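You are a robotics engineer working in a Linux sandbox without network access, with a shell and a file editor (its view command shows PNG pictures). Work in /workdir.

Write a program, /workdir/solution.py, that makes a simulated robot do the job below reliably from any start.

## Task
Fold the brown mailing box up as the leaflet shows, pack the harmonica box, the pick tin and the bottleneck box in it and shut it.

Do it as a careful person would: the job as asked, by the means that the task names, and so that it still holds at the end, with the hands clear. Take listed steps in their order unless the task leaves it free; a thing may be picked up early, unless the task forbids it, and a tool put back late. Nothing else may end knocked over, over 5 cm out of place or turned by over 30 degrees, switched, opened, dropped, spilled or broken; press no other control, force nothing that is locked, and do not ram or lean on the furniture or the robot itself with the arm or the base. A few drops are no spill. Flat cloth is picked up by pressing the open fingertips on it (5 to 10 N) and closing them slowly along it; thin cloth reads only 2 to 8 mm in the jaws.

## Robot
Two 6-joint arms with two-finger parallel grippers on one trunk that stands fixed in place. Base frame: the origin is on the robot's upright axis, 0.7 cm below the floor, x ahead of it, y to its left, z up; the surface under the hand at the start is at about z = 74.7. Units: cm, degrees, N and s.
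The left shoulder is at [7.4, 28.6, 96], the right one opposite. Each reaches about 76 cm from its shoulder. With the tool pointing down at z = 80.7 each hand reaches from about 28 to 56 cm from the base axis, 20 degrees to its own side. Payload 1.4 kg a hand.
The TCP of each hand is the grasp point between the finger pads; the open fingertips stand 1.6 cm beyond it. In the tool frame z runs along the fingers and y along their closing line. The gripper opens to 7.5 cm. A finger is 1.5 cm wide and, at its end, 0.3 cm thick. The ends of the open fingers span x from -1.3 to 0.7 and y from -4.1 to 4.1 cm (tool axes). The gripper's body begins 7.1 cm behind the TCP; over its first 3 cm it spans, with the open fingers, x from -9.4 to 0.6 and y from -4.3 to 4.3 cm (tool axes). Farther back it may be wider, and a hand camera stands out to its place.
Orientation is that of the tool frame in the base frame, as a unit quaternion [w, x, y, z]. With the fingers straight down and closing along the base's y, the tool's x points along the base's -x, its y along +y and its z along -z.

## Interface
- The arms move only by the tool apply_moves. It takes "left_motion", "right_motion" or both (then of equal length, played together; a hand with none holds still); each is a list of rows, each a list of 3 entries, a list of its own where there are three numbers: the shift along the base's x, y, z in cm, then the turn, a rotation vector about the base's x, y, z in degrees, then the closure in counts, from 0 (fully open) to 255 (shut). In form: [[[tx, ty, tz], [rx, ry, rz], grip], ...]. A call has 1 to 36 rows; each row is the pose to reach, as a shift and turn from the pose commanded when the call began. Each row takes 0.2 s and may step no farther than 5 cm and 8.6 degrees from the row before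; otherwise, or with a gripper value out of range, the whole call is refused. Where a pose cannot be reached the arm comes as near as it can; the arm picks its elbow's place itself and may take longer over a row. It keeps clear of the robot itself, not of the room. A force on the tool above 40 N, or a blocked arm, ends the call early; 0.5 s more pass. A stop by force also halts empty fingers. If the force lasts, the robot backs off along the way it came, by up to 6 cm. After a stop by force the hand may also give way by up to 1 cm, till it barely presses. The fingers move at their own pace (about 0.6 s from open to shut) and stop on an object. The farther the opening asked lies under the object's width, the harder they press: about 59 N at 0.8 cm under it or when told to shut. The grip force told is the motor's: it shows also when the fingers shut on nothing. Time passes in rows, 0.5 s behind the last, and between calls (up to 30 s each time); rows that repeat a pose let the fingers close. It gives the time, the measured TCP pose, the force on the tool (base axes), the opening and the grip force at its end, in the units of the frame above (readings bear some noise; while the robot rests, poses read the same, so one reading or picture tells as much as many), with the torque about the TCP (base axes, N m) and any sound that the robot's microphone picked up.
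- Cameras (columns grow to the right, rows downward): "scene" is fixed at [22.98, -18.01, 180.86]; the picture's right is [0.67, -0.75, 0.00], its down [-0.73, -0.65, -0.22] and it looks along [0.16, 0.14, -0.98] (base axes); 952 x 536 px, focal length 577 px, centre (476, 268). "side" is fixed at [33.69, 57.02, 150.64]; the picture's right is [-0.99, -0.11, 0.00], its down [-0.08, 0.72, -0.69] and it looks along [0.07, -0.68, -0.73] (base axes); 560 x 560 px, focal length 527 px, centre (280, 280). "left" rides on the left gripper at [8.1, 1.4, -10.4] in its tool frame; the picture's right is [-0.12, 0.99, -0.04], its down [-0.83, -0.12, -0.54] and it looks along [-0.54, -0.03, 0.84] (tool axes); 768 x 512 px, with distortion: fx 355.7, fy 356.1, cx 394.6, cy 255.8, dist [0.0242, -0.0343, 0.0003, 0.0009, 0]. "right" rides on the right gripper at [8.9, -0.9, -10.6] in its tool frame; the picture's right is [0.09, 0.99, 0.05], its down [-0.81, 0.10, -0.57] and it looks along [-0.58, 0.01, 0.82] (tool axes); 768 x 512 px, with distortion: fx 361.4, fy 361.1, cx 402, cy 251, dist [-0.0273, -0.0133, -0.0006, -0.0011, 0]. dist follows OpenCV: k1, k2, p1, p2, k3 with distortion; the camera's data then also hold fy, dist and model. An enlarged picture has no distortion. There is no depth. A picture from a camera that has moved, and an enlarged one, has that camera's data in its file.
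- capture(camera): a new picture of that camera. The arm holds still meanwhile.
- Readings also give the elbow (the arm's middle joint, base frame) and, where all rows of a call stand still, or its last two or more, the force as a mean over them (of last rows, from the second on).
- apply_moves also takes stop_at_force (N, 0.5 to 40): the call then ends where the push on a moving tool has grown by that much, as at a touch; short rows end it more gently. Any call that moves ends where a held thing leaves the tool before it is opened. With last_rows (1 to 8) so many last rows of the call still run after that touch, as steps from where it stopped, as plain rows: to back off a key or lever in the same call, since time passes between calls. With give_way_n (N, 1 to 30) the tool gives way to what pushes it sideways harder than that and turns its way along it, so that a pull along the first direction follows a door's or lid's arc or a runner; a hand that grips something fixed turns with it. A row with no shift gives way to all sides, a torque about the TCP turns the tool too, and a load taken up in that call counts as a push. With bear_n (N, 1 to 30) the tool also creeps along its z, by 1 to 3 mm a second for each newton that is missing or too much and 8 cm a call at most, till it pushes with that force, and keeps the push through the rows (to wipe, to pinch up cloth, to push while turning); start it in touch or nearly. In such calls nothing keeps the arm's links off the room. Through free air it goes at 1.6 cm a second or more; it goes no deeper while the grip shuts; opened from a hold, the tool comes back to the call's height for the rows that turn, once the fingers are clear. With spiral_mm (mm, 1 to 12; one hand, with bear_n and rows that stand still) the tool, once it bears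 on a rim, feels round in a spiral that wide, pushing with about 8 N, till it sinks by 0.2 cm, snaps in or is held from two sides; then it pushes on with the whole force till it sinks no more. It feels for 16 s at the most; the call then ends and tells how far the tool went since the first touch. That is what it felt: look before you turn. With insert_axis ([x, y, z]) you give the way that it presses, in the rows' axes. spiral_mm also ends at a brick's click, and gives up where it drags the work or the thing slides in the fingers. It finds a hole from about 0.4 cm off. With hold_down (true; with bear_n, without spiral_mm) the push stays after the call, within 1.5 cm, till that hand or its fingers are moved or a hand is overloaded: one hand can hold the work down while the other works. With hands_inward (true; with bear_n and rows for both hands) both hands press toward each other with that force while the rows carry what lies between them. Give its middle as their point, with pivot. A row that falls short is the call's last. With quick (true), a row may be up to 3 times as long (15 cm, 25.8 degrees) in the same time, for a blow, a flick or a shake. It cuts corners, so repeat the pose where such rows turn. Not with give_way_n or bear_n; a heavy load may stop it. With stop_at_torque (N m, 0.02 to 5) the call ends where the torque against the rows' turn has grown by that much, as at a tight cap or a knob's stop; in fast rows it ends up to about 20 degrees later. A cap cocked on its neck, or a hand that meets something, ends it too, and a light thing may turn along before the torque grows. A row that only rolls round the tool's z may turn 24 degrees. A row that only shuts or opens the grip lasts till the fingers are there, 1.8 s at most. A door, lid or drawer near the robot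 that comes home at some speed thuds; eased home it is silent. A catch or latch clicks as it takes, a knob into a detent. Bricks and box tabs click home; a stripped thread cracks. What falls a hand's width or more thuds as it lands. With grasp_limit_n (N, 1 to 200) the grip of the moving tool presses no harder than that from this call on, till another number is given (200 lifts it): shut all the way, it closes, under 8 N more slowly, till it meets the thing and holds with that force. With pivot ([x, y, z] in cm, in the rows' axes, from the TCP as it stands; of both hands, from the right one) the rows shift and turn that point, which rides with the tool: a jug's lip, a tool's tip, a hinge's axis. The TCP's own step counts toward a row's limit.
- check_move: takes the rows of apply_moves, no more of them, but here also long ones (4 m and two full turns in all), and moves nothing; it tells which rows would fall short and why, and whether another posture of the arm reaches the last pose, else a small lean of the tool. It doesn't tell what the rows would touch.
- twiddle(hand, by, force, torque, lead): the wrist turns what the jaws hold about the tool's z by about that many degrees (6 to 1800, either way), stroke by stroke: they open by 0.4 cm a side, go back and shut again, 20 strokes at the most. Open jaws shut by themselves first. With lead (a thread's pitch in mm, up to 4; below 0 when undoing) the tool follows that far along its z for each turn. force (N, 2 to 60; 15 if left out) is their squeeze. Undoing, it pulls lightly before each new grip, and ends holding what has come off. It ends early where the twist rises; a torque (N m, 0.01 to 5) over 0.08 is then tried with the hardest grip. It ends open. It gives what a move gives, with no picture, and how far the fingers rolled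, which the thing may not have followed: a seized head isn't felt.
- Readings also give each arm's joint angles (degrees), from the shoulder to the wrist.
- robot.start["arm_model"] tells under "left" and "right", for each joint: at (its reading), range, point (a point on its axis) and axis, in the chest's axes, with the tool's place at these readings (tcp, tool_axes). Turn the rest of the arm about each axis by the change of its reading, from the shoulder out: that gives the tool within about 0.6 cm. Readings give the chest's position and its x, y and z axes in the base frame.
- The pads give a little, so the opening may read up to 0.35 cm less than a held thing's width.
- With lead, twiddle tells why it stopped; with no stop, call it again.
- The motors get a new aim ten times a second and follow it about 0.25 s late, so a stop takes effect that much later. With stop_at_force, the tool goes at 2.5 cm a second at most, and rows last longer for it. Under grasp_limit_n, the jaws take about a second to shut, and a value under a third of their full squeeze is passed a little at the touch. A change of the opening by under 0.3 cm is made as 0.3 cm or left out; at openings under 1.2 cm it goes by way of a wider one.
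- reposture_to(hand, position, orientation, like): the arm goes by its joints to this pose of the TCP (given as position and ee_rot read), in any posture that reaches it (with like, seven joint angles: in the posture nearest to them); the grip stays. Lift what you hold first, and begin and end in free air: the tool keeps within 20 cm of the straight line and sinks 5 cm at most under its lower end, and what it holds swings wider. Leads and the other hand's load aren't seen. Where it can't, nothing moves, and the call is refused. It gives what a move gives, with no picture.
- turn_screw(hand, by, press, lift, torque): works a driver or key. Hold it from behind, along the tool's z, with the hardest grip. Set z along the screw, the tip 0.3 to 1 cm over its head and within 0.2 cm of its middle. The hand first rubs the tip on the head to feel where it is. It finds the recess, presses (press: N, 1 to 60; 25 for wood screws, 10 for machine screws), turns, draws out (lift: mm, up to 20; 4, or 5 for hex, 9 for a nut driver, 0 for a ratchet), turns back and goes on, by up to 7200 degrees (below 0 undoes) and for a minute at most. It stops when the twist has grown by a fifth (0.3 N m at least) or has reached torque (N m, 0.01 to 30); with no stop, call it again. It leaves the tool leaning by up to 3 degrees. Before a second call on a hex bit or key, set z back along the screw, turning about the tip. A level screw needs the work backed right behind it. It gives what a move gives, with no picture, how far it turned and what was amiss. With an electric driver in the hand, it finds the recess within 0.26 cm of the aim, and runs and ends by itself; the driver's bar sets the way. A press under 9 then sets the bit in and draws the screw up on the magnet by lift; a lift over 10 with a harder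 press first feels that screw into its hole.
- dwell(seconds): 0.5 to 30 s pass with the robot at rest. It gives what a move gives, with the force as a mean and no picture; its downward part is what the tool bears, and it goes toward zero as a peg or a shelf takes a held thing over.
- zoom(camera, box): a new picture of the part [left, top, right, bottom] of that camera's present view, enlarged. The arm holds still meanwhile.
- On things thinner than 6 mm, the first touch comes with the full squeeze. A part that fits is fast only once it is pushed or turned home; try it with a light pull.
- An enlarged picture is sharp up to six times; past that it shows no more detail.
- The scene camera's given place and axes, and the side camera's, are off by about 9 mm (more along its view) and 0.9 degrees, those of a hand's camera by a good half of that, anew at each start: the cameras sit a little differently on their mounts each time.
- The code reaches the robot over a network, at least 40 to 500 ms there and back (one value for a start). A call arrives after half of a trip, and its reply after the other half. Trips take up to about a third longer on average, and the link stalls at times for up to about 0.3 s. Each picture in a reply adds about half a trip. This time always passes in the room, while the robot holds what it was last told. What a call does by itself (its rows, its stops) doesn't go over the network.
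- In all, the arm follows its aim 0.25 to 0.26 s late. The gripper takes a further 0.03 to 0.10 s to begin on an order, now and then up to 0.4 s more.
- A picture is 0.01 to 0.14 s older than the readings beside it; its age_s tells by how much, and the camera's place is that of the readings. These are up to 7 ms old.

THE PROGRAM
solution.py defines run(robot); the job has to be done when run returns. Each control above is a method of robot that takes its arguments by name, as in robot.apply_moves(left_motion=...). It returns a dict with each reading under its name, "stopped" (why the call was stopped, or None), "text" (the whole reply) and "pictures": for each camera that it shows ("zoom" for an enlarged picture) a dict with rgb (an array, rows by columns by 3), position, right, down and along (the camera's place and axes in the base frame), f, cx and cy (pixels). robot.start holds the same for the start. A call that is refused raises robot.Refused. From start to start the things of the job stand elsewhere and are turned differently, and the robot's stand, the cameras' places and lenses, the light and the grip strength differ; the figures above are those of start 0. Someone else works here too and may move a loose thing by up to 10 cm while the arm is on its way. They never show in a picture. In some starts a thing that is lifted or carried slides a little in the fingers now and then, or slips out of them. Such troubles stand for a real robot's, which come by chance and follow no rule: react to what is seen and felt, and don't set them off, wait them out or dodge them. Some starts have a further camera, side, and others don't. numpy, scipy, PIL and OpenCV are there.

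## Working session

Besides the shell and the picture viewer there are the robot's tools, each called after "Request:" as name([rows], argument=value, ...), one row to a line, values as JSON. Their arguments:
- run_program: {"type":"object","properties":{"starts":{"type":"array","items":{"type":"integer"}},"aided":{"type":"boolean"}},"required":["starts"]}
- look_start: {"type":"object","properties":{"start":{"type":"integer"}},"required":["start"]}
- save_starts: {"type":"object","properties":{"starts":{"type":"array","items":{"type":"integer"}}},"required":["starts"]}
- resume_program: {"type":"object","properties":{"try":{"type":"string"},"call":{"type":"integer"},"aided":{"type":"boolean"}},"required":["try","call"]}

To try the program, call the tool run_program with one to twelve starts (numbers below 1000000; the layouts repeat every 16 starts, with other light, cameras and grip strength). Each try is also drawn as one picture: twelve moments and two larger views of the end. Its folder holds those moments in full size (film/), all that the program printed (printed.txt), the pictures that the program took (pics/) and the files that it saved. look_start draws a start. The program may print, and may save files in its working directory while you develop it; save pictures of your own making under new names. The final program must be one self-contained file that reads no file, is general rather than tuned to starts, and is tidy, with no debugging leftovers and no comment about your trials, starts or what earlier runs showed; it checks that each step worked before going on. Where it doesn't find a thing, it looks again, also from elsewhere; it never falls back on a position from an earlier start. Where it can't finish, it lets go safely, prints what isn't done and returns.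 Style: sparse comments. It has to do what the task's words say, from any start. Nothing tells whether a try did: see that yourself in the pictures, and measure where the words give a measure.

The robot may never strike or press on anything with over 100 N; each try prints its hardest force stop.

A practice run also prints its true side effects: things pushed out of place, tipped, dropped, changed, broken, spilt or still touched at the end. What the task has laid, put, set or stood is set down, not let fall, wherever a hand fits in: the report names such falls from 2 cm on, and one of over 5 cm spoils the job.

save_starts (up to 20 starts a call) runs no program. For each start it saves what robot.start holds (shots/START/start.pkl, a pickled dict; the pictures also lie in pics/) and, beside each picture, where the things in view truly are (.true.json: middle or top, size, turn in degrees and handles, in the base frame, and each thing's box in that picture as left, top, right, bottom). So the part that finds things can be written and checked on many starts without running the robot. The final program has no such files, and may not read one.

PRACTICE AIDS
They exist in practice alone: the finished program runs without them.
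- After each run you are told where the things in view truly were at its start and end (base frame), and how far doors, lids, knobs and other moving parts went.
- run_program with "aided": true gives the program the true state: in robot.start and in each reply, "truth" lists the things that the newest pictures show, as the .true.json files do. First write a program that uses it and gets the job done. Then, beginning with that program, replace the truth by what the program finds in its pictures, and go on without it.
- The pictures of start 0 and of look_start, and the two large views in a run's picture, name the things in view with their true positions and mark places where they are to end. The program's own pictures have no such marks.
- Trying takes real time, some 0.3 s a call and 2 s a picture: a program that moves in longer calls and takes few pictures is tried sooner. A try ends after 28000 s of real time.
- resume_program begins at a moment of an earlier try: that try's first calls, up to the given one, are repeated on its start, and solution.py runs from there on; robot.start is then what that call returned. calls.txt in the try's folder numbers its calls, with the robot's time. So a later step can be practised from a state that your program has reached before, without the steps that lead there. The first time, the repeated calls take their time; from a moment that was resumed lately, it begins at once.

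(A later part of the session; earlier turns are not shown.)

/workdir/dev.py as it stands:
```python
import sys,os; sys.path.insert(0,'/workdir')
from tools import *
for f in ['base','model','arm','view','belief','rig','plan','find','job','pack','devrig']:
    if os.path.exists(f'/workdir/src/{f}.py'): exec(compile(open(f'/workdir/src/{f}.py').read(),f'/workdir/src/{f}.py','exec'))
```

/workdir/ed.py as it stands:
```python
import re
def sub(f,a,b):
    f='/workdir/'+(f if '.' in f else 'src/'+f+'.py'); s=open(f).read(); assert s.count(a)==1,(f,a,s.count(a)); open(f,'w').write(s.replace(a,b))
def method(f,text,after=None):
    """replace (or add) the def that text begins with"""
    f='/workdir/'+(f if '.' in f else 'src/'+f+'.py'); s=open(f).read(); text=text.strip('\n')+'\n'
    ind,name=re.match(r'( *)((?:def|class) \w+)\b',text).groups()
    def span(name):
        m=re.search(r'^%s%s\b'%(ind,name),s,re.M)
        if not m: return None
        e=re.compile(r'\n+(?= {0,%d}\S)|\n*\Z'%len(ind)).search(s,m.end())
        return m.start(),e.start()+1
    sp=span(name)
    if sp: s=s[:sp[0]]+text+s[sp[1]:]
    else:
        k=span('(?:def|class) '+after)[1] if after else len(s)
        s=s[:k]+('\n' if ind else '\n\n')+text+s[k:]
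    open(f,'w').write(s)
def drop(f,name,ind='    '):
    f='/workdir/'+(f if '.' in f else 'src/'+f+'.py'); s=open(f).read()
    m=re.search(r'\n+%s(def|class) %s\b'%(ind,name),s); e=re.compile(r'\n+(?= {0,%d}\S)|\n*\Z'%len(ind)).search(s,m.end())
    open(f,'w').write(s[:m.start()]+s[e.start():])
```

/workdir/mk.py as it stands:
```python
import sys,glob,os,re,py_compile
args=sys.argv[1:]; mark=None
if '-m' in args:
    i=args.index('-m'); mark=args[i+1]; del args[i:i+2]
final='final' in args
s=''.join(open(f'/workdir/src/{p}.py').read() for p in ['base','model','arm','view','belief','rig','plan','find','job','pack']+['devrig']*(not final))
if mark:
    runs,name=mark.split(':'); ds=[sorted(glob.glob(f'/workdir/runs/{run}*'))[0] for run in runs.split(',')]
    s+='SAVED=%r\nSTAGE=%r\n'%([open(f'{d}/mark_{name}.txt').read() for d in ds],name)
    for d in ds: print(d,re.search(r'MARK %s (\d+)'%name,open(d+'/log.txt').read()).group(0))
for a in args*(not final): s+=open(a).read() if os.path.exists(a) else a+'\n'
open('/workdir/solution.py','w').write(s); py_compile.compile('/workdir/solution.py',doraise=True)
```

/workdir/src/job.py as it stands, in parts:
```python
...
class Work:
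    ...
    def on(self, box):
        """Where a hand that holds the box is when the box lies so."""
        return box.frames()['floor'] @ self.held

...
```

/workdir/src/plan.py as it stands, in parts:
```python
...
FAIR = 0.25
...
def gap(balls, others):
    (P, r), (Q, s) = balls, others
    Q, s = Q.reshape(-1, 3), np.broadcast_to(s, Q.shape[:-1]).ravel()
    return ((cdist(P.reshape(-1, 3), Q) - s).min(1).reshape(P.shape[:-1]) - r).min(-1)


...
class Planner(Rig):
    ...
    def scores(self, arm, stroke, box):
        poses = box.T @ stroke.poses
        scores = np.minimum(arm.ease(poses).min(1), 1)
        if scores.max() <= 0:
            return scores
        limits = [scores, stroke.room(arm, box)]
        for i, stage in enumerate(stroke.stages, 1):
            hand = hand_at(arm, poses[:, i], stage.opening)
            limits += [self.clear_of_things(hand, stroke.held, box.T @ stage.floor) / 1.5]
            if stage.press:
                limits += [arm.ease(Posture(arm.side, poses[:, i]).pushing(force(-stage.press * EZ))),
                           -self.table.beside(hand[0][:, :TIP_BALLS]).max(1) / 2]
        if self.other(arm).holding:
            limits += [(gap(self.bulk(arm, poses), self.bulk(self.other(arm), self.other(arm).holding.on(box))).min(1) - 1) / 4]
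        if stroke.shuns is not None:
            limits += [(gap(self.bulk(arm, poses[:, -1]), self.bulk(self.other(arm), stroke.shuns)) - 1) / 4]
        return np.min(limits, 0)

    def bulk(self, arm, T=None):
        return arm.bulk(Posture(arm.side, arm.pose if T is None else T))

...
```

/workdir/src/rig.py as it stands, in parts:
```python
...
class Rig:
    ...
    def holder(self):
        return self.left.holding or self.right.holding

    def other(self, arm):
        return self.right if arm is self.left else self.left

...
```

```bash
cd /workdir && cat > e_.py <<'E'
from ed import *
sub('plan',".holding.on(box))).min(1) - 1) / 4]",".holding.on(box))).min(1) - 1.7) / 4]")
E
./py e_.py; cat dd; timeout 560 ./dd 1 2 3 11 9 8 103 111 | cut -c1-260
```

```text
#!/bin/bash
cd /workdir; a=(); b=(); i=0; for k in "$@"; do if ((i++%2)); then b+=($k); else a+=($k); fi; done
./py dry.py "${a[@]}" > tmp/a.txt & ./py dry.py "${b[@]}" > tmp/b.txt; wait; cat tmp/a.txt tmp/b.txt | sort -k2 -n | sed 's/cameras scene side; //; s/break_crease/bc/g; s/fold_ear //g; s/fold_wings/end/g'
== 1: at 27,15,173; TROUBLE bc S- TypeError("unsupported operand type(s) for -: 'tuple' and 'int'")     self.review(work.arm)     ~~~~~~~~~~~^^^^^^^^^^   File "/workdir/dry.py", line 50, in review     for n,v in s.outcomes[0][1].items(): s.belief.expect(n,v-(3Traceback (most recent call last):
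  File "/workdir/dry.py", line 75, in <module>
    for n in STAGES: getattr(g,n)()
                     ~~~~~~~~~~~~^^
  File "/workdir/src/devrig.py", line 124, in f
    try: r=getattr(Plain,name)(self,*a,**k)
           ~~~~~~~~~~~~~~~~~~~^^^^^^^^^^^^^
  File "/workdir/src/pack.py", line 258, in fold_sides
    self.raise_flap(name, 125, 152, 74, 68)
    ~~~~~~~~~~~~~~~^^^^^^^^^^^^^^^^^^^^^^^^
  File "/workdir/src/pack.py", line 250, in raise_flap
    self.bend(name, RAISED, RAISED, act, 14)
    ~~~~~~~~~^^^^^^^^^^^^^^^^^^^^^^^^^^^^^^^
  File "/workdir/src/pack.py", line 203, in bend
    if not self.until(lambda: self.box[name] >= wanted, act, tries) and self.box[name] < least:
           ~~~~~~~~~~^^^^^^^^^^^^^^^^^^^^^^^^^^^^^^^^^^^^^^^^^^^^^^
  File "/workdir/src/pack.py", line 196, in until
    act()
    ~~~^^
  File "/workdir/src/pack.py", line 244, in act
    self.break_crease(name)
    ~~~~~~~~~~~~~~~~~^^^^^^
  File "/workdir/src/devrig.py", line 124, in f
    try: r=getattr(Plain,name)(self,*a,**k)
           ~~~~~~~~~~~~~~~~~~~^^^^^^^^^^^^^
  File "/workdir/src/job.py", line 178, in break_crease
    self.review(work.arm)
    ~~~~~~~~~~~^^^^^^^^^^
  File "/workdir/dry.py", line 50, in review
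    for n,v in s.outcomes[0][1].items(): s.belief.expect(n,v-(3 if s.tag.startswith(('stand','overbend S')) else 0),1)
                                                           ~^^~~~~~~~~~~~~~~~~~~~~~~~~~~~~~~~~~~~~~~~~~~~~~~~~~~~~~
TypeError: unsupported operand type(s) for -: 'tuple' and 'int'
Traceback (most recent call last):
  File "/workdir/dry.py", line 75, in <module>
    for n in STAGES: getattr(g,n)()
                     ~~~~~~~~~~~~^^
  File "/workdir/src/devrig.py", line 124, in f
    try: r=getattr(Plain,name)(self,*a,**k)
           ~~~~~~~~~~~~~~~~~~~^^^^^^^^^^^^^
  File "/workdir/src/pack.py", line 258, in fold_sides
    self.raise_flap(name, 125, 152, 74, 68)
    ~~~~~~~~~~~~~~~^^^^^^^^^^^^^^^^^^^^^^^^
  File "/workdir/src/pack.py", line 250, in raise_flap
    self.bend(name, RAISED, RAISED, act, 14)
    ~~~~~~~~~^^^^^^^^^^^^^^^^^^^^^^^^^^^^^^^
  File "/workdir/src/pack.py", line 203, in bend
    if not self.until(lambda: self.box[name] >= wanted, act, tries) and self.box[name] < least:
           ~~~~~~~~~~^^^^^^^^^^^^^^^^^^^^^^^^^^^^^^^^^^^^^^^^^^^^^^
  File "/workdir/src/pack.py", line 196, in until
    act()
    ~~~^^
  File "/workdir/src/pack.py", line 244, in act
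    self.break_crease(name)
    ~~~~~~~~~~~~~~~~~^^^^^^
  File "/workdir/src/devrig.py", line 124, in f
    try: r=getattr(Plain,name)(self,*a,**k)
           ~~~~~~~~~~~~~~~~~~~^^^^^^^^^^^^^
  File "/workdir/src/job.py", line 178, in break_crease
    self.review(work.arm)
    ~~~~~~~~~~~^^^^^^^^^^
  File "/workdir/dry.py", line 50, in review
    for n,v in s.outcomes[0][1].items(): s.belief.expect(n,v-(3 if s.tag.startswith(('stand','overbend S')) else 0),1)
                                                           ~^^~~~~~~~~~~~~~~~~~~~~~~~~~~~~~~~~~~~~~~~~~~~~~~~~~~~~~
TypeError: unsupported operand type(s) for -: 'tuple' and 'int'
```

```bash
cd /workdir && sed -i 's/for n,v in s.outcomes\[0\]\[1\].items()/for n,(v,_) in s.outcomes[0][1].items()/' dry.py && timeout 570 ./dd 1 2 3 11 9 8 103 111 2>&1 | sed 's/MARK [a-z_]* [0-9]* t=[0-9]*; //g' | cut -c1-420
```

```text
== 1: at 27,15,173; overbend S-->35,6,173; bc S+->37,6,163; BE+->35,-3,183; raise_back->35,6,173H; bc W+->35,-3,183H; REGRIP; carry 31,-12,343->31,-12,343; change_hold->31,-12,343; end->35,-9,363H; harm l t32 0.81; pick r t30 0.67; bott r t20 1.00; t=684 cpu=37
== 2: at 33,21,-165; bc S+->39,9,-175; BE-->33,9,-175; lift_back->37,9,-175; raise_back->37,18,-175H; bc W+->39,15,-175H; end->39,6,-175H; harm l t32 1.00; pick r t46 0.36; DRAG bott 0.99 a-24; bott r t23 0.86; shut->41,6,-175; t=666 cpu=35
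== 3: at 27,21,-179; overbend S-->31,9,-189; bc S+->33,15,-199; BE+->41,30,-209; roll_front->33,9,-189; bc FL->33,21,-189H; LOW bc FL 0.20; bc W-->33,12,-189H; overbend W-->27,3,-159H; REGRIP; carry 33,-6,11->33,-6,11; change_hold->33,-6,11; LOW bc W+ 0.09; overbend W+->33,-6,1H; harm r t16 1.00; pick r t30 0.69; bott l t20 1.00; t=759 cpu=45
== 8: at 30,9,169; bc S+->38,6,169; bc W+->38,27,189H; overbend W+->38,6,179H; end->38,6,169H; harm r t32 0.85; pick r t30 0.76; bott r t20 1.00; t=608 cpu=17
== 9: at 40,15,-166; bc S+->44,6,-176; BE-->40,3,-186; bc FL->42,9,-186H; bc W+->44,6,-176H; overbend W+->44,6,-186H; bott l t51 0.14; DRAG harm 0.29 a24; harm l t40 1.00; DRAG pick 0.59 a-12; pick l t40 0.38; t=646 cpu=46
== 11: at 25,19,-179; overbend S-->35,4,-179; bc S+->39,4,-189; raise_back->35,10,-189H; overbend W-->39,7,-189H; bc W+->35,1,-169H; REGRIP; LOW bc W+ 0.06; overbend W+->41,16,-189H; end->39,7,-189H; harm l t23 0.35; pick l t30 0.69; bott l t30 1.00; t=662 cpu=27
== 103: at 27,17,-183; overbend S-->33,8,-193; bc S+->33,11,-203; BE+->45,26,-223; BE-->29,2,-183; lift_back->25,23,-173; REGRIP; LOW bc FL 0.08; bc W-->25,29,-173H; overbend W-->27,29,-173H; REGRIP; carry 31,-7,7->31,-7,7; change_hold->31,-7,7; overbend W+->29,-7,-13H; end->31,-7,-3H; harm r t10 0.91; pick r t15 0.89; bott r t12 0.88; t=759 cpu=47
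== 111: at 26,21,-187; overbend S-->34,6,-187; bc S+->38,6,-197; BE+->42,18,-207; bc W+->48,30,-207H; end->38,6,-197H; harm l t32 0.43; pick l t30 0.69; bott r t20 1.00; t=656 cpu=20
```

```bash
cd /workdir && cat > e_.py <<'E'
from ed import *
sub('plan',"            limits += [(gap(self.bulk(arm, poses), self.bulk(self.other(arm), self.other(arm).holding.on(box))).min(1) - 1.7) / 4]",
"""            apart = gap(self.bulk(arm, poses), self.bulk(self.other(arm), self.holder.on(box))).min(1)
            limits += [np.interp(apart, [1, 1.5, 2.7, 5], [0, FAIR / 2, FAIR, 1])]""")
E
./py e_.py; timeout 570 ./dd 1 3 11 103 203 211 2>&1 | cut -c1-420
```

```text
== 1: at 27,15,173; overbend S-->35,6,173; bc S+->37,6,163; BE+->35,-3,183; raise_back->35,6,173H; bc W+->35,12,183H; LOW bc W+ 0.14; end->39,6,173H; harm l t32 1.00; pick r t40 0.84; bott r t23 1.00; t=642 cpu=25
== 3: at 27,21,-179; overbend S-->31,9,-189; bc S+->33,15,-199; BE+->41,30,-209; roll_front->33,9,-189; bc FL->33,15,-189H; LOW bc FL 0.18; overbend W-->35,21,-189H; REGRIP; carry 33,-6,11->33,-6,11; change_hold->33,-6,11; LOW bc W+ 0.16; overbend W+->33,-6,1H; harm r t16 1.00; pick r t30 0.69; bott l t20 1.00; t=744 cpu=46
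== 11: at 25,19,-179; overbend S-->35,4,-179; bc S+->39,4,-189; raise_back->35,10,-189H; overbend W-->39,7,-189H; bc W+->35,1,-169H; LOW bc W+ 0.17; overbend W+->37,4,-179H; harm l t32 0.43; pick l t30 0.69; bott l t30 0.97; t=649 cpu=24
== 103: at 27,17,-183; overbend S-->33,8,-193; bc S+->33,11,-203; BE+->45,26,-223; BE-->29,2,-183; lift_back->25,23,-173; LOW bc FL 0.14; LOW bc W- 0.15; overbend W-->27,29,-173H; REGRIP; carry 31,-7,7->31,-7,7; change_hold->31,-7,7; overbend W+->29,-7,-13H; end->31,-7,-3H; harm r t10 0.91; pick r t15 0.89; bott r t12 0.88; t=733 cpu=45
== 203: at 24,14,-172; overbend S-->30,8,-182; bc S+->34,14,-212; BE+->44,38,-212; roll_front->32,11,-192; lift_back->30,8,-182; overbend W-->28,-1,-162H; bc W+->28,2,-162H; LOW bc W+ 0.17; end->30,2,-182H; harm r t10 0.89; pick r t15 0.58; bott l t20 0.97; t=675 cpu=20
== 211: at 25,15,-180; overbend S-->35,6,-190; bc S+->37,6,-200; BE+->33,-0,-170; lift_back->37,3,-190; overbend W-->39,9,-190H; bc W+->35,-3,-170H; LOW bc W+ 0.17; overbend W+->37,18,-180H; end->37,6,-180H; harm l t32 0.43; pick r t30 0.63; bott r t20 0.94; t=667 cpu=26
```

```bash
cd /workdir && python3 mk.py NOSIDE=2 && rm -rf old/src_095 && cp -r src old/src_095
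```

```text
(no output)
```

Request:
run_program(starts=[80,82,83,85,86,87,89,91,92,93,94,95], aided=true)

```text
start 80: the program ran to its end; ended at 1064 s after 515 calls; force stops 0; side effects: none; picture: runs/095_start80/film.png
truly, at the start (base frame, cm): brown mailing box middle [34.9, 9.4, 74.8], turned 156.0 degrees; harmonica box middle [46.2, -37.3, 76.8], turned 163.0 degrees; brown mailing box inside top [34.8, 9.3, 75.0], turned 156.0 degrees; pick tin middle [47.4, -28.8, 76.6], turned -151.0 degrees; bottleneck box middle [53.7, -25.1, 77.2], turned 112.0 degrees; teal band t-shirt middle [22.8, -57.7, 77.9], its own corners (two of the hem, then the upper outer ends) [[14.9, -57.2, 74.8], [22.2, -57.3, 74.8], [26.5, -68.1, 74.8], [18.3, -49.4, 74.8]], the middle of its top edge [30.8, -61.0, 75.2], 20% lying open; brown mailing box back wall middle [30.0, -1.2, 74.8], turned to -0.0 degrees (shut 90.0, open 0.0); brown mailing box right back ear middle [19.8, 3.4, 74.8], turned to 0.0 degrees (shut 90.0, open 0.0); brown mailing box right side middle [24.7, 14.1, 74.8], turned to 0.0 degrees (shut 90.0, open 0.0); brown mailing box lid middle [25.4, -11.4, 74.8], turned to 0.0 degrees (shut 90.0, open 0.0); brown mailing box right lid wing middle [16.0, -7.5, 74.8], turned to 0.0 degrees (shut 90.0, open 0.0); brown mailing box left back ear middle [40.2, -5.8, 74.8], turned to 0.0 degrees (shut 90.0, open 0.0); brown mailing box left side middle [45.1, 4.8, 74.8], turned to 0.0 degrees (shut 90.0, open 0.0); brown mailing box left lid wing middle [34.5, -16.0, 74.8], turned to 0.0 degrees (shut 90.0, open 0.0); brown mailing box front wall middle [39.7, 20.1, 74.8], turned to -0.0 degrees (shut 90.0, open 0.0); brown mailing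 box right front ear middle [29.5, 24.8, 74.8], turned to -0.0 degrees (shut 90.0, open 0.0)
truly, at the end (base frame, cm): brown mailing box middle [38.9, 8.7, 74.8], turned 174.0 degrees; harmonica box middle [38.2, 4.3, 76.2], turned 174.0 degrees; brown mailing box inside top [38.8, 8.5, 75.0], turned 174.0 degrees; pick tin middle [35.0, 11.4, 76.0], turned -154.0 degrees; bottleneck box middle [42.1, 10.8, 76.6], turned -126.0 degrees; teal band t-shirt middle [22.8, -57.7, 77.9], its own corners (two of the hem, then the upper outer ends) [[14.9, -57.2, 74.8], [22.2, -57.3, 74.8], [26.5, -68.1, 74.8], [18.3, -49.4, 74.8]], the middle of its top edge [30.8, -61.0, 75.2], 20% lying open; folded teal t-shirt middle [52.1, -64.8, 77.6]; folded teal t-shirt middle [51.8, -64.0, 75.7]
truly, parts that move: brown mailing box back wall turns from 90 (shut) to 0 (open) degrees: -0 at the start, -2.5 to 90.5 on the way, 87.7 at the end; brown mailing box right back ear turns from 90 (shut) to 0 (open) degrees: 0 at the start, -13.5 to 150.9 on the way, 89.9 at the end; brown mailing box right side turns from 90 (shut) to 0 (open) degrees: 0 at the start, 0 to 141.1 on the way, 89.6 at the end; brown mailing box lid turns from 90 (shut) to 0 (open) degrees: 0 at the start, -1 to 94.5 on the way, 94.5 at the end; brown mailing box right lid wing turns from 90 (shut) to 0 (open) degrees: 0 at the start, 0 to 153.8 on the way, 91.1 at the end; brown mailing box left back ear turns from 90 (shut) to 0 (open) degrees: 0 at the start, -22.5 to 151.7 on the way, 89.8 at the end; brown mailing box left side turns from 90 (shut) to 0 (open) degrees: 0 at the start, 0 to 144.3 on the way, 89.6 at the end; brown mailing box left lid wing turns from 90 (shut) to 0 (open) degrees: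 0 at the start, 0 to 159.5 on the way, 94.2 at the end

start 82: the program ran to its end; ended at 1117 s after 588 calls; force stops 0; side effects: none; picture: runs/095_start82/film.png
truly, at the start (base frame, cm): brown mailing box middle [32.9, 20.6, 74.8], turned -165.0 degrees; harmonica box middle [59.7, 8.8, 76.8], turned 21.0 degrees; brown mailing box inside top [33.0, 20.4, 74.9], turned -165.0 degrees; pick tin middle [63.7, 0.7, 76.5], turned 126.0 degrees; bottleneck box middle [61.3, -7.8, 77.0], turned -57.0 degrees; teal band t-shirt middle [38.9, -41.6, 77.8], its own corners (two of the hem, then the upper outer ends) [[31.1, -43.0, 74.8], [38.1, -41.3, 74.8], [44.9, -50.8, 74.7], [32.5, -34.6, 74.7]], the middle of its top edge [47.4, -42.8, 75.1], 20% lying open; brown mailing box front wall middle [30.0, 31.9, 74.8], turned to -0.0 degrees (shut 90.0, open 0.0); brown mailing box wall top middle [29.2, 34.7, 74.8], turned to -0.0 degrees (shut 90.0, open 0.0); brown mailing box right side middle [22.1, 17.8, 74.8], turned to 0.0 degrees (shut 90.0, open 0.0); brown mailing box left side middle [43.8, 23.4, 74.8], turned to 0.0 degrees (shut 90.0, open 0.0); brown mailing box right front ear middle [19.1, 29.1, 74.8], turned to -0.0 degrees (shut 90.0, open 0.0); brown mailing box inner wall middle [28.5, 37.5, 74.8], turned to 0.0 degrees (shut 90.0, open 0.0); brown mailing box left front ear middle [40.8, 34.8, 74.8], turned to -0.0 degrees (shut 90.0, open 0.0); brown mailing box back wall middle [35.9, 9.3, 74.8], turned to -0.0 degrees (shut 90.0, open 0.0); brown mailing box right back ear middle [25.1, 6.5, 74.8], turned to 0.0 degrees (shut 90.0, open 0.0); brown mailing box left back ear middle [46.7, 12.1, 74.8], turned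 to 0.0 degrees (shut 90.0, open 0.0)
truly, at the end (base frame, cm): brown mailing box middle [39.4, 6.7, 74.8], turned 178.0 degrees; harmonica box middle [39.4, 2.2, 76.3], turned -2.0 degrees; brown mailing box inside top [39.4, 6.5, 74.9], turned 178.0 degrees; pick tin middle [43.2, 8.4, 76.0], turned 94.0 degrees; bottleneck box middle [36.5, 9.4, 76.5], turned -2.0 degrees; teal band t-shirt middle [38.9, -41.6, 77.8], its own corners (two of the hem, then the upper outer ends) [[31.1, -43.0, 74.8], [38.1, -41.3, 74.8], [44.9, -50.8, 74.7], [32.5, -34.6, 74.7]], the middle of its top edge [47.4, -42.8, 75.1], 20% lying open
truly, parts that move: brown mailing box front wall turns from 90 (shut) to 0 (open) degrees: -0 at the start, -0 to 93.4 on the way, 89.5 at the end; brown mailing box wall top turns from 90 (shut) to 0 (open) degrees: -0 at the start, -0 to 97.1 on the way, 80.1 at the end; brown mailing box right side turns from 90 (shut) to 0 (open) degrees: 0 at the start, 0 to 139.3 on the way, 89.6 at the end; brown mailing box left side turns from 90 (shut) to 0 (open) degrees: 0 at the start, 0 to 140.9 on the way, 89.6 at the end; brown mailing box right front ear turns from 90 (shut) to 0 (open) degrees: -0 at the start, -9.9 to 131 on the way, 89.6 at the end; brown mailing box inner wall turns from 90 (shut) to 0 (open) degrees: 0 at the start, 0 to 106.9 on the way, 99 at the end; brown mailing box left front ear turns from 90 (shut) to 0 (open) degrees: -0 at the start, -13.2 to 131.5 on the way, 89.6 at the end; brown mailing box back wall turns from 90 (shut) to 0 (open) degrees: -0 at the start, -2.5 to 90.5 on the way, 87.7 at the end

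start 83: the program ran to its end; ended at 1425 s after 652 calls; force stops 1, the hardest at 40 N; side effects: none; picture: runs/095_start83/film.png
truly, at the start (base frame, cm): brown mailing box middle [27.4, 21.3, 73.4], turned -179.0 degrees; harmonica box middle [50.4, -8.1, 75.3], turned 7.0 degrees; brown mailing box inside top [27.4, 21.1, 73.6], turned -179.0 degrees; pick tin middle [50.8, 0.4, 75.4], turned 170.0 degrees; bottleneck box middle [52.4, 7.9, 75.6], turned 130.0 degrees; brown mailing box left side middle [38.6, 21.4, 73.4], turned to 0.0 degrees (shut 90.0, open 0.0); brown mailing box left back ear middle [38.7, 9.7, 73.4], turned to 0.0 degrees (shut 90.0, open 0.0); brown mailing box back wall middle [27.5, 9.5, 73.4], turned to -0.0 degrees (shut 90.0, open 0.0); brown mailing box lid flap middle [27.8, -12.4, 73.4], turned to 0.0 degrees (shut 90.0, open 0.0); brown mailing box left front ear middle [38.4, 33.2, 73.4], turned to -0.0 degrees (shut 90.0, open 0.0); brown mailing box front wall middle [27.2, 33.0, 73.4], turned to -0.0 degrees (shut 90.0, open 0.0); brown mailing box lid middle [27.7, -1.7, 73.4], turned to 0.0 degrees (shut 90.0, open 0.0); brown mailing box left lid wing middle [37.9, -1.9, 73.4], turned to 0.0 degrees (shut 90.0, open 0.0); brown mailing box wall top middle [27.2, 35.9, 73.4], turned to -0.0 degrees (shut 90.0, open 0.0); brown mailing box right side middle [16.1, 21.1, 73.4], turned to 0.0 degrees (shut 90.0, open 0.0); brown mailing box inner wall middle [27.1, 38.7, 73.4], turned to 0.0 degrees (shut 90.0, open 0.0)
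truly, at the end (base frame, cm): brown mailing box middle [33.5, 3.8, 73.4], turned -174.0 degrees; harmonica box middle [33.4, -0.8, 74.7], turned 7.0 degrees; brown mailing box inside top [33.5, 3.6, 73.6], turned -174.0 degrees; pick tin middle [29.2, 5.5, 74.7], turned -124.0 degrees; bottleneck box middle [36.2, 7.3, 75.0], turned -174.0 degrees; teal band t-shirt middle [27.7, -44.7, 76.4], its own corners (two of the hem, then the upper outer ends) [[19.8, -45.3, 73.4], [27.0, -44.3, 73.4], [32.8, -54.4, 73.4], [22.0, -37.1, 73.4]], the middle of its top edge [36.1, -46.7, 73.8], 20% lying open; folded teal t-shirt middle [53.8, -47.1, 76.2]; folded teal t-shirt middle [53.6, -46.3, 74.2]
truly, parts that move: brown mailing box left side turns from 90 (shut) to 0 (open) degrees: 0 at the start, 0 to 142.7 on the way, 89.6 at the end; brown mailing box left back ear turns from 90 (shut) to 0 (open) degrees: 0 at the start, -18.1 to 151.2 on the way, 89.8 at the end; brown mailing box back wall turns from 90 (shut) to 0 (open) degrees: -0 at the start, -2.6 to 90.5 on the way, 87.7 at the end; brown mailing box lid flap turns from 90 (shut) to 0 (open) degrees: 0 at the start, 0 to 106.8 on the way, 85.3 at the end; brown mailing box left front ear turns from 90 (shut) to 0 (open) degrees: -0 at the start, -18.1 to 131.4 on the way, 89.6 at the end; brown mailing box front wall turns from 90 (shut) to 0 (open) degrees: -0 at the start, -0 to 93.8 on the way, 89.5 at the end; brown mailing box lid turns from 90 (shut) to 0 (open) degrees: 0 at the start, -2.3 to 94.5 on the way, 94.5 at the end; brown mailing box left lid wing turns from 90 (shut) to 0 (open) degrees: 0 at the start, 0 to 162.5 on the way, 96.2 at the end

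start 85: the program ran to its end; ended at 1047 s after 584 calls; force stops 1, the hardest at 40 N; side effects: none; picture: runs/095_start85/film.png
truly, at the start (base frame, cm): brown mailing box middle [45.9, 26.3, 73.3], turned 28.0 degrees; harmonica box middle [64.6, 2.1, 75.2], turned 137.0 degrees; brown mailing box inside top [45.8, 26.5, 73.5], turned 28.0 degrees; pick tin middle [61.9, -6.6, 75.1], turned -110.0 degrees; bottleneck box middle [54.8, -8.4, 75.6], turned 73.0 degrees; teal band t-shirt middle [44.8, -39.0, 76.3], its own corners (two of the hem, then the upper outer ends) [[37.0, -40.1, 73.3], [44.1, -38.6, 73.3], [50.6, -48.4, 73.3], [38.7, -31.8, 73.3]], the middle of its top edge [53.4, -40.5, 73.7], 20% lying open; brown mailing box left back ear middle [30.5, 31.3, 73.3], turned to 0.0 degrees (shut 90.0, open 0.0); brown mailing box left side middle [36.0, 21.0, 73.3], turned to 0.0 degrees (shut 90.0, open 0.0); brown mailing box back wall middle [40.3, 36.7, 73.3], turned to -0.0 degrees (shut 90.0, open 0.0); brown mailing box left lid wing middle [25.9, 42.0, 73.3], turned to 0.0 degrees (shut 90.0, open 0.0); brown mailing box left front ear middle [41.5, 10.7, 73.3], turned to -0.0 degrees (shut 90.0, open 0.0); brown mailing box lid middle [35.0, 46.5, 73.3], turned to 0.0 degrees (shut 90.0, open 0.0); brown mailing box front wall middle [51.4, 16.0, 73.3], turned to -0.0 degrees (shut 90.0, open 0.0); brown mailing box wall top middle [52.7, 13.4, 73.3], turned to -0.0 degrees (shut 90.0, open 0.0); brown mailing box right back ear middle [50.2, 41.9, 73.3], turned to 0.0 degrees (shut 90.0, open 0.0); brown mailing box right side middle [55.7, 31.6, 73.3], turned to 0.0 degrees (shut 90.0, open 0.0)
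truly, at the end (base frame, cm): brown mailing box middle [38.1, -0.8, 73.3], turned -7.0 degrees; harmonica box middle [38.4, 3.5, 74.6], turned 173.0 degrees; brown mailing box inside top [38.1, -0.6, 73.5], turned -7.0 degrees; pick tin middle [41.7, -3.9, 74.5], turned -58.0 degrees; bottleneck box middle [34.8, -3.5, 75.0], turned 24.0 degrees; teal band t-shirt middle [44.8, -39.0, 76.3], its own corners (two of the hem, then the upper outer ends) [[37.0, -40.1, 73.3], [44.1, -38.6, 73.3], [50.6, -48.4, 73.3], [38.7, -31.8, 73.3]], the middle of its top edge [53.4, -40.5, 73.7], 20% lying open
truly, parts that move: brown mailing box left back ear turns from 90 (shut) to 0 (open) degrees: 0 at the start, -10.7 to 151.1 on the way, 89.8 at the end; brown mailing box left side turns from 90 (shut) to 0 (open) degrees: 0 at the start, 0 to 139.7 on the way, 89.6 at the end; brown mailing box back wall turns from 90 (shut) to 0 (open) degrees: -0 at the start, -2.3 to 90.5 on the way, 87.7 at the end; brown mailing box left lid wing turns from 90 (shut) to 0 (open) degrees: 0 at the start, 0 to 150 on the way, 89 at the end; brown mailing box left front ear turns from 90 (shut) to 0 (open) degrees: -0 at the start, -10.7 to 130.9 on the way, 89.6 at the end; brown mailing box lid turns from 90 (shut) to 0 (open) degrees: 0 at the start, -1.3 to 94.5 on the way, 94.5 at the end; brown mailing box front wall turns from 90 (shut) to 0 (open) degrees: -0 at the start, -0 to 93.6 on the way, 89.5 at the end; brown mailing box wall top turns from 90 (shut) to 0 (open) degrees: -0 at the start, -0 to 97.3 on the way, 79.8 at the end

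start 86: the program ran to its end; ended at 1075 s after 502 calls; force stops 0; side effects: none; picture: runs/095_start86/film.png
truly, at the start (base frame, cm): brown mailing box middle [41.5, 11.0, 75.0], turned 147.0 degrees; harmonica box middle [71.6, -26.1, 77.0], turned -93.0 degrees; brown mailing box inside top [41.4, 10.8, 75.1], turned 147.0 degrees; pick tin middle [65.5, -30.9, 76.9], turned -159.0 degrees; bottleneck box middle [57.6, -28.3, 77.2], turned -118.0 degrees; brown mailing box right back ear middle [25.8, 7.4, 75.0], turned to 0.0 degrees (shut 90.0, open 0.0); brown mailing box back wall middle [35.1, 1.2, 75.0], turned to -0.0 degrees (shut 90.0, open 0.0); brown mailing box right lid wing middle [20.2, -2.8, 75.0], turned to 0.0 degrees (shut 90.0, open 0.0); brown mailing box right side middle [32.2, 17.2, 75.0], turned to 0.0 degrees (shut 90.0, open 0.0); brown mailing box lid middle [28.9, -8.2, 75.0], turned to -0.0 degrees (shut 90.0, open 0.0); teal band t-shirt middle [32.2, -49.1, 78.0], its own corners (two of the hem, then the upper outer ends) [[24.3, -48.6, 75.0], [31.6, -48.7, 75.0], [36.0, -59.5, 74.9], [27.7, -40.8, 74.9]], the middle of its top edge [40.3, -52.3, 75.3], 20% lying open; brown mailing box left back ear middle [44.5, -4.9, 75.0], turned to 0.0 degrees (shut 90.0, open 0.0); brown mailing box left lid wing middle [37.2, -14.1, 75.0], turned to 0.0 degrees (shut 90.0, open 0.0); brown mailing box lid flap middle [23.0, -17.1, 75.0], turned to 0.0 degrees (shut 90.0, open 0.0); brown mailing box left side middle [50.9, 4.8, 75.0], turned to -0.0 degrees (shut 90.0, open 0.0); brown mailing box right front ear middle [38.6, 27.0, 75.0], turned to -0.0 degrees (shut 90.0, open 0.0)
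truly, at the end (base frame, cm): brown mailing box middle [39.7, 4.7, 75.0], turned 177.0 degrees; harmonica box middle [40.3, 0.2, 76.3], turned 178.0 degrees; brown mailing box inside top [39.7, 4.5, 75.1], turned 177.0 degrees; pick tin middle [36.3, 7.2, 76.3], turned 169.0 degrees; bottleneck box middle [43.3, 6.8, 76.6], turned 177.0 degrees; teal band t-shirt middle [32.2, -49.1, 78.0], its own corners (two of the hem, then the upper outer ends) [[24.3, -48.6, 75.0], [31.6, -48.7, 75.0], [36.0, -59.5, 74.9], [27.7, -40.8, 74.9]], the middle of its top edge [40.3, -52.3, 75.3], 20% lying open
truly, parts that move: brown mailing box right back ear turns from 90 (shut) to 0 (open) degrees: 0 at the start, -16.5 to 150.8 on the way, 89.7 at the end; brown mailing box back wall turns from 90 (shut) to 0 (open) degrees: -0 at the start, -2.6 to 90.5 on the way, 87.7 at the end; brown mailing box right lid wing turns from 90 (shut) to 0 (open) degrees: 0 at the start, 0 to 156.1 on the way, 92.4 at the end; brown mailing box right side turns from 90 (shut) to 0 (open) degrees: 0 at the start, 0 to 142.1 on the way, 89.6 at the end; brown mailing box lid turns from 90 (shut) to 0 (open) degrees: -0 at the start, -1.5 to 94.5 on the way, 94.5 at the end; brown mailing box left back ear turns from 90 (shut) to 0 (open) degrees: 0 at the start, -14.3 to 152 on the way, 89.8 at the end; brown mailing box left lid wing turns from 90 (shut) to 0 (open) degrees: 0 at the start, 0 to 159.6 on the way, 94.4 at the end; brown mailing box lid flap turns from 90 (shut) to 0 (open) degrees: 0 at the start, 0 to 106.6 on the way, 85.3 at the end

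start 87: the program ran to its end; ended at 1162 s after 545 calls; force stops 0; side effects: none; picture: runs/095_start87/film.png
truly, at the start (base frame, cm): brown mailing box middle [36.7, 19.4, 73.7], turned 170.0 degrees; harmonica box middle [66.9, 11.5, 75.8], turned 157.0 degrees; brown mailing box inside top [36.7, 19.2, 73.9], turned 170.0 degrees; pick tin middle [66.4, 4.9, 75.6], turned 166.0 degrees; bottleneck box middle [61.2, -2.2, 76.0], turned 83.0 degrees; teal band t-shirt middle [32.4, -41.2, 76.7], its own corners (two of the hem, then the upper outer ends) [[24.5, -41.4, 73.7], [31.8, -40.8, 73.7], [37.0, -51.2, 73.7], [27.2, -33.4, 73.7]], the middle of its top edge [40.7, -43.8, 74.1], 20% lying open; brown mailing box right side middle [25.6, 21.2, 73.7], turned to 0.0 degrees (shut 90.0, open 0.0); folded teal t-shirt middle [58.6, -48.2, 76.5]; brown mailing box right front ear middle [27.6, 32.8, 73.7], turned to -0.0 degrees (shut 90.0, open 0.0); brown mailing box front wall middle [38.6, 30.9, 73.7], turned to -0.0 degrees (shut 90.0, open 0.0); folded teal t-shirt middle [58.1, -47.5, 74.5]; brown mailing box wall top middle [39.1, 33.8, 73.7], turned to -0.0 degrees (shut 90.0, open 0.0); brown mailing box inner wall middle [39.6, 36.6, 73.7], turned to 0.0 degrees (shut 90.0, open 0.0); brown mailing box right back ear middle [23.7, 9.7, 73.7], turned to 0.0 degrees (shut 90.0, open 0.0); brown mailing box back wall middle [34.7, 7.8, 73.7], turned to -0.0 degrees (shut 90.0, open 0.0); brown mailing box left side middle [47.7, 17.5, 73.7], turned to 0.0 degrees (shut 90.0, open 0.0)
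truly, at the end (base frame, cm): brown mailing box middle [41.6, 7.3, 73.7], turned 173.0 degrees; harmonica box middle [41.1, 2.6, 75.2], turned 172.0 degrees; brown mailing box inside top [41.6, 7.1, 73.9], turned 173.0 degrees; pick tin middle [45.7, 9.2, 75.0], turned 128.0 degrees; bottleneck box middle [39.1, 9.9, 75.4], turned -7.0 degrees; teal band t-shirt middle [32.4, -41.2, 76.6], its own corners (two of the hem, then the upper outer ends) [[24.5, -41.4, 73.7], [31.8, -40.8, 73.7], [37.0, -51.1, 73.7], [27.8, -33.9, 73.7]], the middle of its top edge [40.7, -43.8, 74.1], 20% lying open
truly, parts that move: brown mailing box right side turns from 90 (shut) to 0 (open) degrees: 0 at the start, 0 to 139.2 on the way, 89.6 at the end; brown mailing box right front ear turns from 90 (shut) to 0 (open) degrees: -0 at the start, -9.6 to 130.8 on the way, 89.6 at the end; brown mailing box front wall turns from 90 (shut) to 0 (open) degrees: -0 at the start, -0 to 93.4 on the way, 89.5 at the end; brown mailing box wall top turns from 90 (shut) to 0 (open) degrees: -0 at the start, -0 to 97.2 on the way, 80.4 at the end; brown mailing box inner wall turns from 90 (shut) to 0 (open) degrees: 0 at the start, 0 to 107 on the way, 98.7 at the end; brown mailing box right back ear turns from 90 (shut) to 0 (open) degrees: 0 at the start, -9.6 to 151.2 on the way, 89.8 at the end; brown mailing box back wall turns from 90 (shut) to 0 (open) degrees: -0 at the start, -2.5 to 90.5 on the way, 87.7 at the end; brown mailing box left side turns from 90 (shut) to 0 (open) degrees: 0 at the start, 0 to 141.9 on the way, 89.6 at the end

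start 89: the program ran to its end; ended at 1079 s after 505 calls; force stops 0; side effects: none; picture: runs/095_start89/film.png
truly, at the start (base frame, cm): brown mailing box middle [39.7, 15.1, 75.1], turned -166.0 degrees; harmonica box middle [67.7, 13.6, 77.0], turned -152.0 degrees; brown mailing box inside top [39.7, 15.0, 75.2], turned -166.0 degrees; pick tin middle [67.9, 7.5, 77.0], turned -119.0 degrees; bottleneck box middle [65.2, -0.6, 77.2], turned -57.0 degrees; brown mailing box front wall middle [36.9, 26.5, 75.1], turned to -0.0 degrees (shut 90.0, open 0.0); brown mailing box right front ear middle [26.0, 23.9, 75.1], turned to -0.0 degrees (shut 90.0, open 0.0); brown mailing box wall top middle [36.2, 29.3, 75.1], turned to -0.0 degrees (shut 90.0, open 0.0); brown mailing box right side middle [28.8, 12.5, 75.1], turned to 0.0 degrees (shut 90.0, open 0.0); brown mailing box inner wall middle [35.6, 32.1, 75.1], turned to 0.0 degrees (shut 90.0, open 0.0); brown mailing box right lid wing middle [35.3, -9.9, 75.1], turned to 0.0 degrees (shut 90.0, open 0.0); brown mailing box right back ear middle [31.6, 1.1, 75.1], turned to 0.0 degrees (shut 90.0, open 0.0); brown mailing box left front ear middle [47.8, 29.2, 75.1], turned to -0.0 degrees (shut 90.0, open 0.0); brown mailing box left side middle [50.6, 17.8, 75.1], turned to 0.0 degrees (shut 90.0, open 0.0); brown mailing box back wall middle [42.5, 3.7, 75.1], turned to -0.0 degrees (shut 90.0, open 0.0); brown mailing box lid middle [45.1, -7.1, 75.1], turned to 0.0 degrees (shut 90.0, open 0.0)
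truly, at the end (base frame, cm): brown mailing box middle [39.0, 6.3, 75.1], turned -175.0 degrees; harmonica box middle [39.6, 2.2, 76.4], turned -174.0 degrees; brown mailing box inside top [39.1, 6.2, 75.2], turned -175.0 degrees; pick tin middle [42.5, 9.2, 76.4], turned -175.0 degrees; bottleneck box middle [35.9, 9.2, 76.6], turned 34.0 degrees; teal band t-shirt middle [43.3, -44.8, 77.6], its own corners (two of the hem, then the upper outer ends) [[35.3, -46.0, 75.1], [42.5, -45.0, 75.1], [48.4, -55.0, 75.0], [37.5, -37.8, 75.0]], the middle of its top edge [51.6, -47.4, 75.4], 20% lying open
truly, parts that move: brown mailing box front wall turns from 90 (shut) to 0 (open) degrees: -0 at the start, -0 to 93.4 on the way, 89.5 at the end; brown mailing box right front ear turns from 90 (shut) to 0 (open) degrees: -0 at the start, -10.3 to 130.6 on the way, 89.6 at the end; brown mailing box wall top turns from 90 (shut) to 0 (open) degrees: -0 at the start, -0 to 97.1 on the way, 80.2 at the end; brown mailing box right side turns from 90 (shut) to 0 (open) degrees: 0 at the start, 0 to 139.5 on the way, 89.6 at the end; brown mailing box inner wall turns from 90 (shut) to 0 (open) degrees: 0 at the start, 0 to 109.2 on the way, 98.9 at the end; brown mailing box right lid wing turns from 90 (shut) to 0 (open) degrees: 0 at the start, 0 to 152.1 on the way, 90.2 at the end; brown mailing box right back ear turns from 90 (shut) to 0 (open) degrees: 0 at the start, -10.2 to 150.7 on the way, 89.9 at the end; brown mailing box left front ear turns from 90 (shut) to 0 (open) degrees: -0 at the start, -22.1 to 131.2 on the way, 89.6 at the end

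start 91: the program ran to its end; ended at 1125 s after 522 calls; force stops 0; side effects: none; picture: runs/095_start91/film.png
truly, at the start (base frame, cm): brown mailing box middle [25.0, 19.3, 74.4], turned -179.0 degrees; harmonica box middle [56.7, 9.6, 76.5], turned 158.0 degrees; brown mailing box inside top [25.0, 19.1, 74.5], turned -179.0 degrees; pick tin middle [55.8, 4.0, 76.3], turned -140.0 degrees; bottleneck box middle [52.3, -3.9, 76.8], turned 149.0 degrees; teal band t-shirt middle [31.3, -43.9, 77.4], its own corners (two of the hem, then the upper outer ends) [[23.5, -45.3, 74.4], [30.6, -43.6, 74.4], [37.4, -53.1, 74.4], [25.0, -36.9, 74.4]], the middle of its top edge [39.9, -45.1, 74.7], 20% lying open; brown mailing box front wall middle [24.7, 31.0, 74.4], turned to -0.0 degrees (shut 90.0, open 0.0); brown mailing box left front ear middle [35.9, 31.3, 74.4], turned to -0.0 degrees (shut 90.0, open 0.0); brown mailing box wall top middle [24.6, 33.9, 74.4], turned to -0.0 degrees (shut 90.0, open 0.0); brown mailing box left side middle [36.2, 19.6, 74.4], turned to 0.0 degrees (shut 90.0, open 0.0); brown mailing box inner wall middle [24.6, 36.7, 74.4], turned to 0.0 degrees (shut 90.0, open 0.0); brown mailing box right side middle [13.8, 19.0, 74.4], turned to 0.0 degrees (shut 90.0, open 0.0); brown mailing box back wall middle [25.3, 7.6, 74.4], turned to -0.0 degrees (shut 90.0, open 0.0); brown mailing box left back ear middle [36.5, 7.9, 74.4], turned to 0.0 degrees (shut 90.0, open 0.0); brown mailing box right back ear middle [14.1, 7.3, 74.4], turned to 0.0 degrees (shut 90.0, open 0.0); folded teal t-shirt middle [56.8, -41.1, 77.2]
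truly, at the end (base frame, cm): brown mailing box middle [38.0, 3.4, 74.4], turned -179.0 degrees; harmonica box middle [37.9, -1.6, 75.9], turned 179.0 degrees; brown mailing box inside top [38.0, 3.2, 74.5], turned -179.0 degrees; pick tin middle [41.5, 6.0, 75.7], turned -169.0 degrees; bottleneck box middle [34.8, 6.0, 76.1], turned 180.0 degrees; teal band t-shirt middle [31.3, -43.9, 77.4], its own corners (two of the hem, then the upper outer ends) [[23.5, -45.3, 74.4], [30.6, -43.6, 74.4], [37.4, -53.1, 74.4], [25.0, -36.9, 74.4]], the middle of its top edge [39.9, -45.1, 74.7], 20% lying open
truly, parts that move: brown mailing box front wall turns from 90 (shut) to 0 (open) degrees: -0 at the start, -0 to 93.4 on the way, 89.5 at the end; brown mailing box left front ear turns from 90 (shut) to 0 (open) degrees: -0 at the start, -14.3 to 130.9 on the way, 89.6 at the end; brown mailing box wall top turns from 90 (shut) to 0 (open) degrees: -0 at the start, -0 to 97.1 on the way, 80 at the end; brown mailing box left side turns from 90 (shut) to 0 (open) degrees: 0 at the start, 0 to 141.5 on the way, 89.6 at the end; brown mailing box inner wall turns from 90 (shut) to 0 (open) degrees: 0 at the start, 0 to 109 on the way, 99.1 at the end; brown mailing box right side turns from 90 (shut) to 0 (open) degrees: 0 at the start, 0 to 140.9 on the way, 89.6 at the end; brown mailing box back wall turns from 90 (shut) to 0 (open) degrees: -0 at the start, -2.5 to 90.5 on the way, 87.7 at the end; brown mailing box left back ear turns from 90 (shut) to 0 (open) degrees: 0 at the start, -14.3 to 151.6 on the way, 89.8 at the end

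start 92: the program ran to its end; ended at 1184 s after 589 calls; force stops 0; side effects: none; picture: runs/095_start92/film.png
truly, at the start (base frame, cm): brown mailing box middle [48.3, 5.5, 73.2], turned 9.0 degrees; harmonica box middle [74.6, -37.8, 75.2], turned 9.0 degrees; brown mailing box inside top [48.3, 5.7, 73.3], turned 9.0 degrees; pick tin middle [71.1, -30.6, 75.1], turned 124.0 degrees; bottleneck box middle [70.8, -21.1, 75.6], turned 47.0 degrees; brown mailing box left side middle [37.2, 3.7, 73.2], turned to 0.0 degrees (shut 90.0, open 0.0); brown mailing box left back ear middle [35.3, 15.2, 73.2], turned to 0.0 degrees (shut 90.0, open 0.0); brown mailing box left front ear middle [39.1, -7.9, 73.2], turned to -0.0 degrees (shut 90.0, open 0.0); brown mailing box inner wall middle [51.1, -11.7, 73.2], turned to -0.0 degrees (shut 90.0, open 0.0); brown mailing box wall top middle [50.6, -8.9, 73.2], turned to -0.0 degrees (shut 90.0, open 0.0); brown mailing box left lid wing middle [34.5, 26.8, 73.2], turned to 0.0 degrees (shut 90.0, open 0.0); teal band t-shirt middle [38.6, -56.1, 76.2], its own corners (two of the hem, then the upper outer ends) [[30.7, -55.9, 73.2], [38.0, -55.7, 73.2], [42.7, -66.4, 73.1], [33.8, -48.0, 73.1]], the middle of its top edge [46.8, -59.1, 73.5], 20% lying open; brown mailing box front wall middle [50.2, -6.1, 73.2], turned to -0.0 degrees (shut 90.0, open 0.0); brown mailing box back wall middle [46.4, 17.1, 73.2], turned to -0.0 degrees (shut 90.0, open 0.0); brown mailing box lid middle [44.6, 28.1, 73.2], turned to 0.0 degrees (shut 90.0, open 0.0); brown mailing box right front ear middle [61.2, -4.3, 73.2], turned to -0.0 degrees (shut 90.0, open 0.0)
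truly, at the end (base frame, cm): brown mailing box middle [39.7, -11.0, 73.2], turned -1.0 degrees; harmonica box middle [39.7, -15.3, 74.5], turned 0.0 degrees; brown mailing box inside top [39.7, -10.8, 73.3], turned -1.0 degrees; pick tin middle [36.0, -8.7, 74.4], turned 123.0 degrees; bottleneck box middle [43.0, -8.7, 74.9], turned -1.0 degrees; teal band t-shirt middle [38.6, -56.1, 76.2], its own corners (two of the hem, then the upper outer ends) [[30.7, -55.9, 73.2], [38.0, -55.7, 73.2], [42.7, -66.4, 73.1], [33.8, -48.0, 73.1]], the middle of its top edge [46.8, -59.1, 73.5], 20% lying open
truly, parts that move: brown mailing box left side turns from 90 (shut) to 0 (open) degrees: 0 at the start, 0 to 140.3 on the way, 89.6 at the end; brown mailing box left back ear turns from 90 (shut) to 0 (open) degrees: 0 at the start, -11.9 to 151.7 on the way, 89.7 at the end; brown mailing box left front ear turns from 90 (shut) to 0 (open) degrees: -0 at the start, -12 to 130.9 on the way, 89.6 at the end; brown mailing box inner wall turns from 90 (shut) to 0 (open) degrees: -0 at the start, -0 to 108.9 on the way, 95.3 at the end; brown mailing box wall top turns from 90 (shut) to 0 (open) degrees: -0 at the start, -0 to 97.6 on the way, 83.8 at the end; brown mailing box left lid wing turns from 90 (shut) to 0 (open) degrees: 0 at the start, 0 to 155.4 on the way, 91.3 at the end; brown mailing box front wall turns from 90 (shut) to 0 (open) degrees: -0 at the start, -0 to 93.4 on the way, 89.5 at the end; brown mailing box back wall turns from 90 (shut) to 0 (open) degrees: -0 at the start, -2.4 to 90.5 on the way, 87.7 at the end

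start 93: the program ran to its end; ended at 1158 s after 582 calls; force stops 0; side effects: none; picture: runs/095_start93/film.png
truly, at the start (base frame, cm): brown mailing box middle [41.3, 11.0, 74.8], turned 160.0 degrees; harmonica box middle [72.6, -12.1, 76.9], turned 165.0 degrees; brown mailing box inside top [41.2, 10.8, 75.0], turned 160.0 degrees; pick tin middle [74.0, -19.9, 76.6], turned -129.0 degrees; bottleneck box middle [74.0, -28.2, 77.1], turned -24.0 degrees; teal band t-shirt middle [44.1, -51.4, 77.9], its own corners (two of the hem, then the upper outer ends) [[36.2, -52.2, 74.8], [43.4, -51.0, 74.8], [49.5, -61.0, 74.8], [38.2, -44.0, 74.8]], the middle of its top edge [52.6, -53.2, 75.2], 20% lying open; brown mailing box right back ear middle [26.7, 4.0, 74.8], turned to 0.0 degrees (shut 90.0, open 0.0); brown mailing box right side middle [30.8, 14.9, 74.8], turned to -0.0 degrees (shut 90.0, open 0.0); brown mailing box back wall middle [37.2, 0.0, 74.8], turned to -0.0 degrees (shut 90.0, open 0.0); brown mailing box right lid wing middle [23.6, -7.3, 74.8], turned to 0.0 degrees (shut 90.0, open 0.0); brown mailing box right front ear middle [34.9, 25.9, 74.8], turned to -0.0 degrees (shut 90.0, open 0.0); brown mailing box lid middle [33.3, -10.5, 74.8], turned to -0.0 degrees (shut 90.0, open 0.0); brown mailing box lid flap middle [29.6, -20.6, 74.8], turned to 0.0 degrees (shut 90.0, open 0.0); brown mailing box front wall middle [45.4, 22.0, 74.8], turned to -0.0 degrees (shut 90.0, open 0.0); brown mailing box wall top middle [46.4, 24.7, 74.8], turned to -0.0 degrees (shut 90.0, open 0.0); brown mailing box left back ear middle [47.7, -3.9, 74.8], turned to 0.0 degrees (shut 90.0, open 0.0)
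truly, at the end (base frame, cm): brown mailing box middle [44.1, 14.0, 74.8], turned 178.0 degrees; harmonica box middle [43.5, 18.1, 76.3], turned 179.0 degrees; brown mailing box inside top [44.1, 13.9, 75.0], turned 178.0 degrees; pick tin middle [40.7, 11.5, 76.0], turned -115.0 degrees; bottleneck box middle [47.0, 11.2, 76.5], turned 118.0 degrees; teal band t-shirt middle [44.1, -51.4, 77.9], its own corners (two of the hem, then the upper outer ends) [[36.2, -52.2, 74.8], [43.4, -51.0, 74.8], [49.5, -61.0, 74.8], [38.2, -44.0, 74.8]], the middle of its top edge [52.6, -53.2, 75.2], 20% lying open; brown mailing box right front ear middle [38.7, 23.1, 77.4], turned to 89.6 degrees (shut 90.0, open 0.0)
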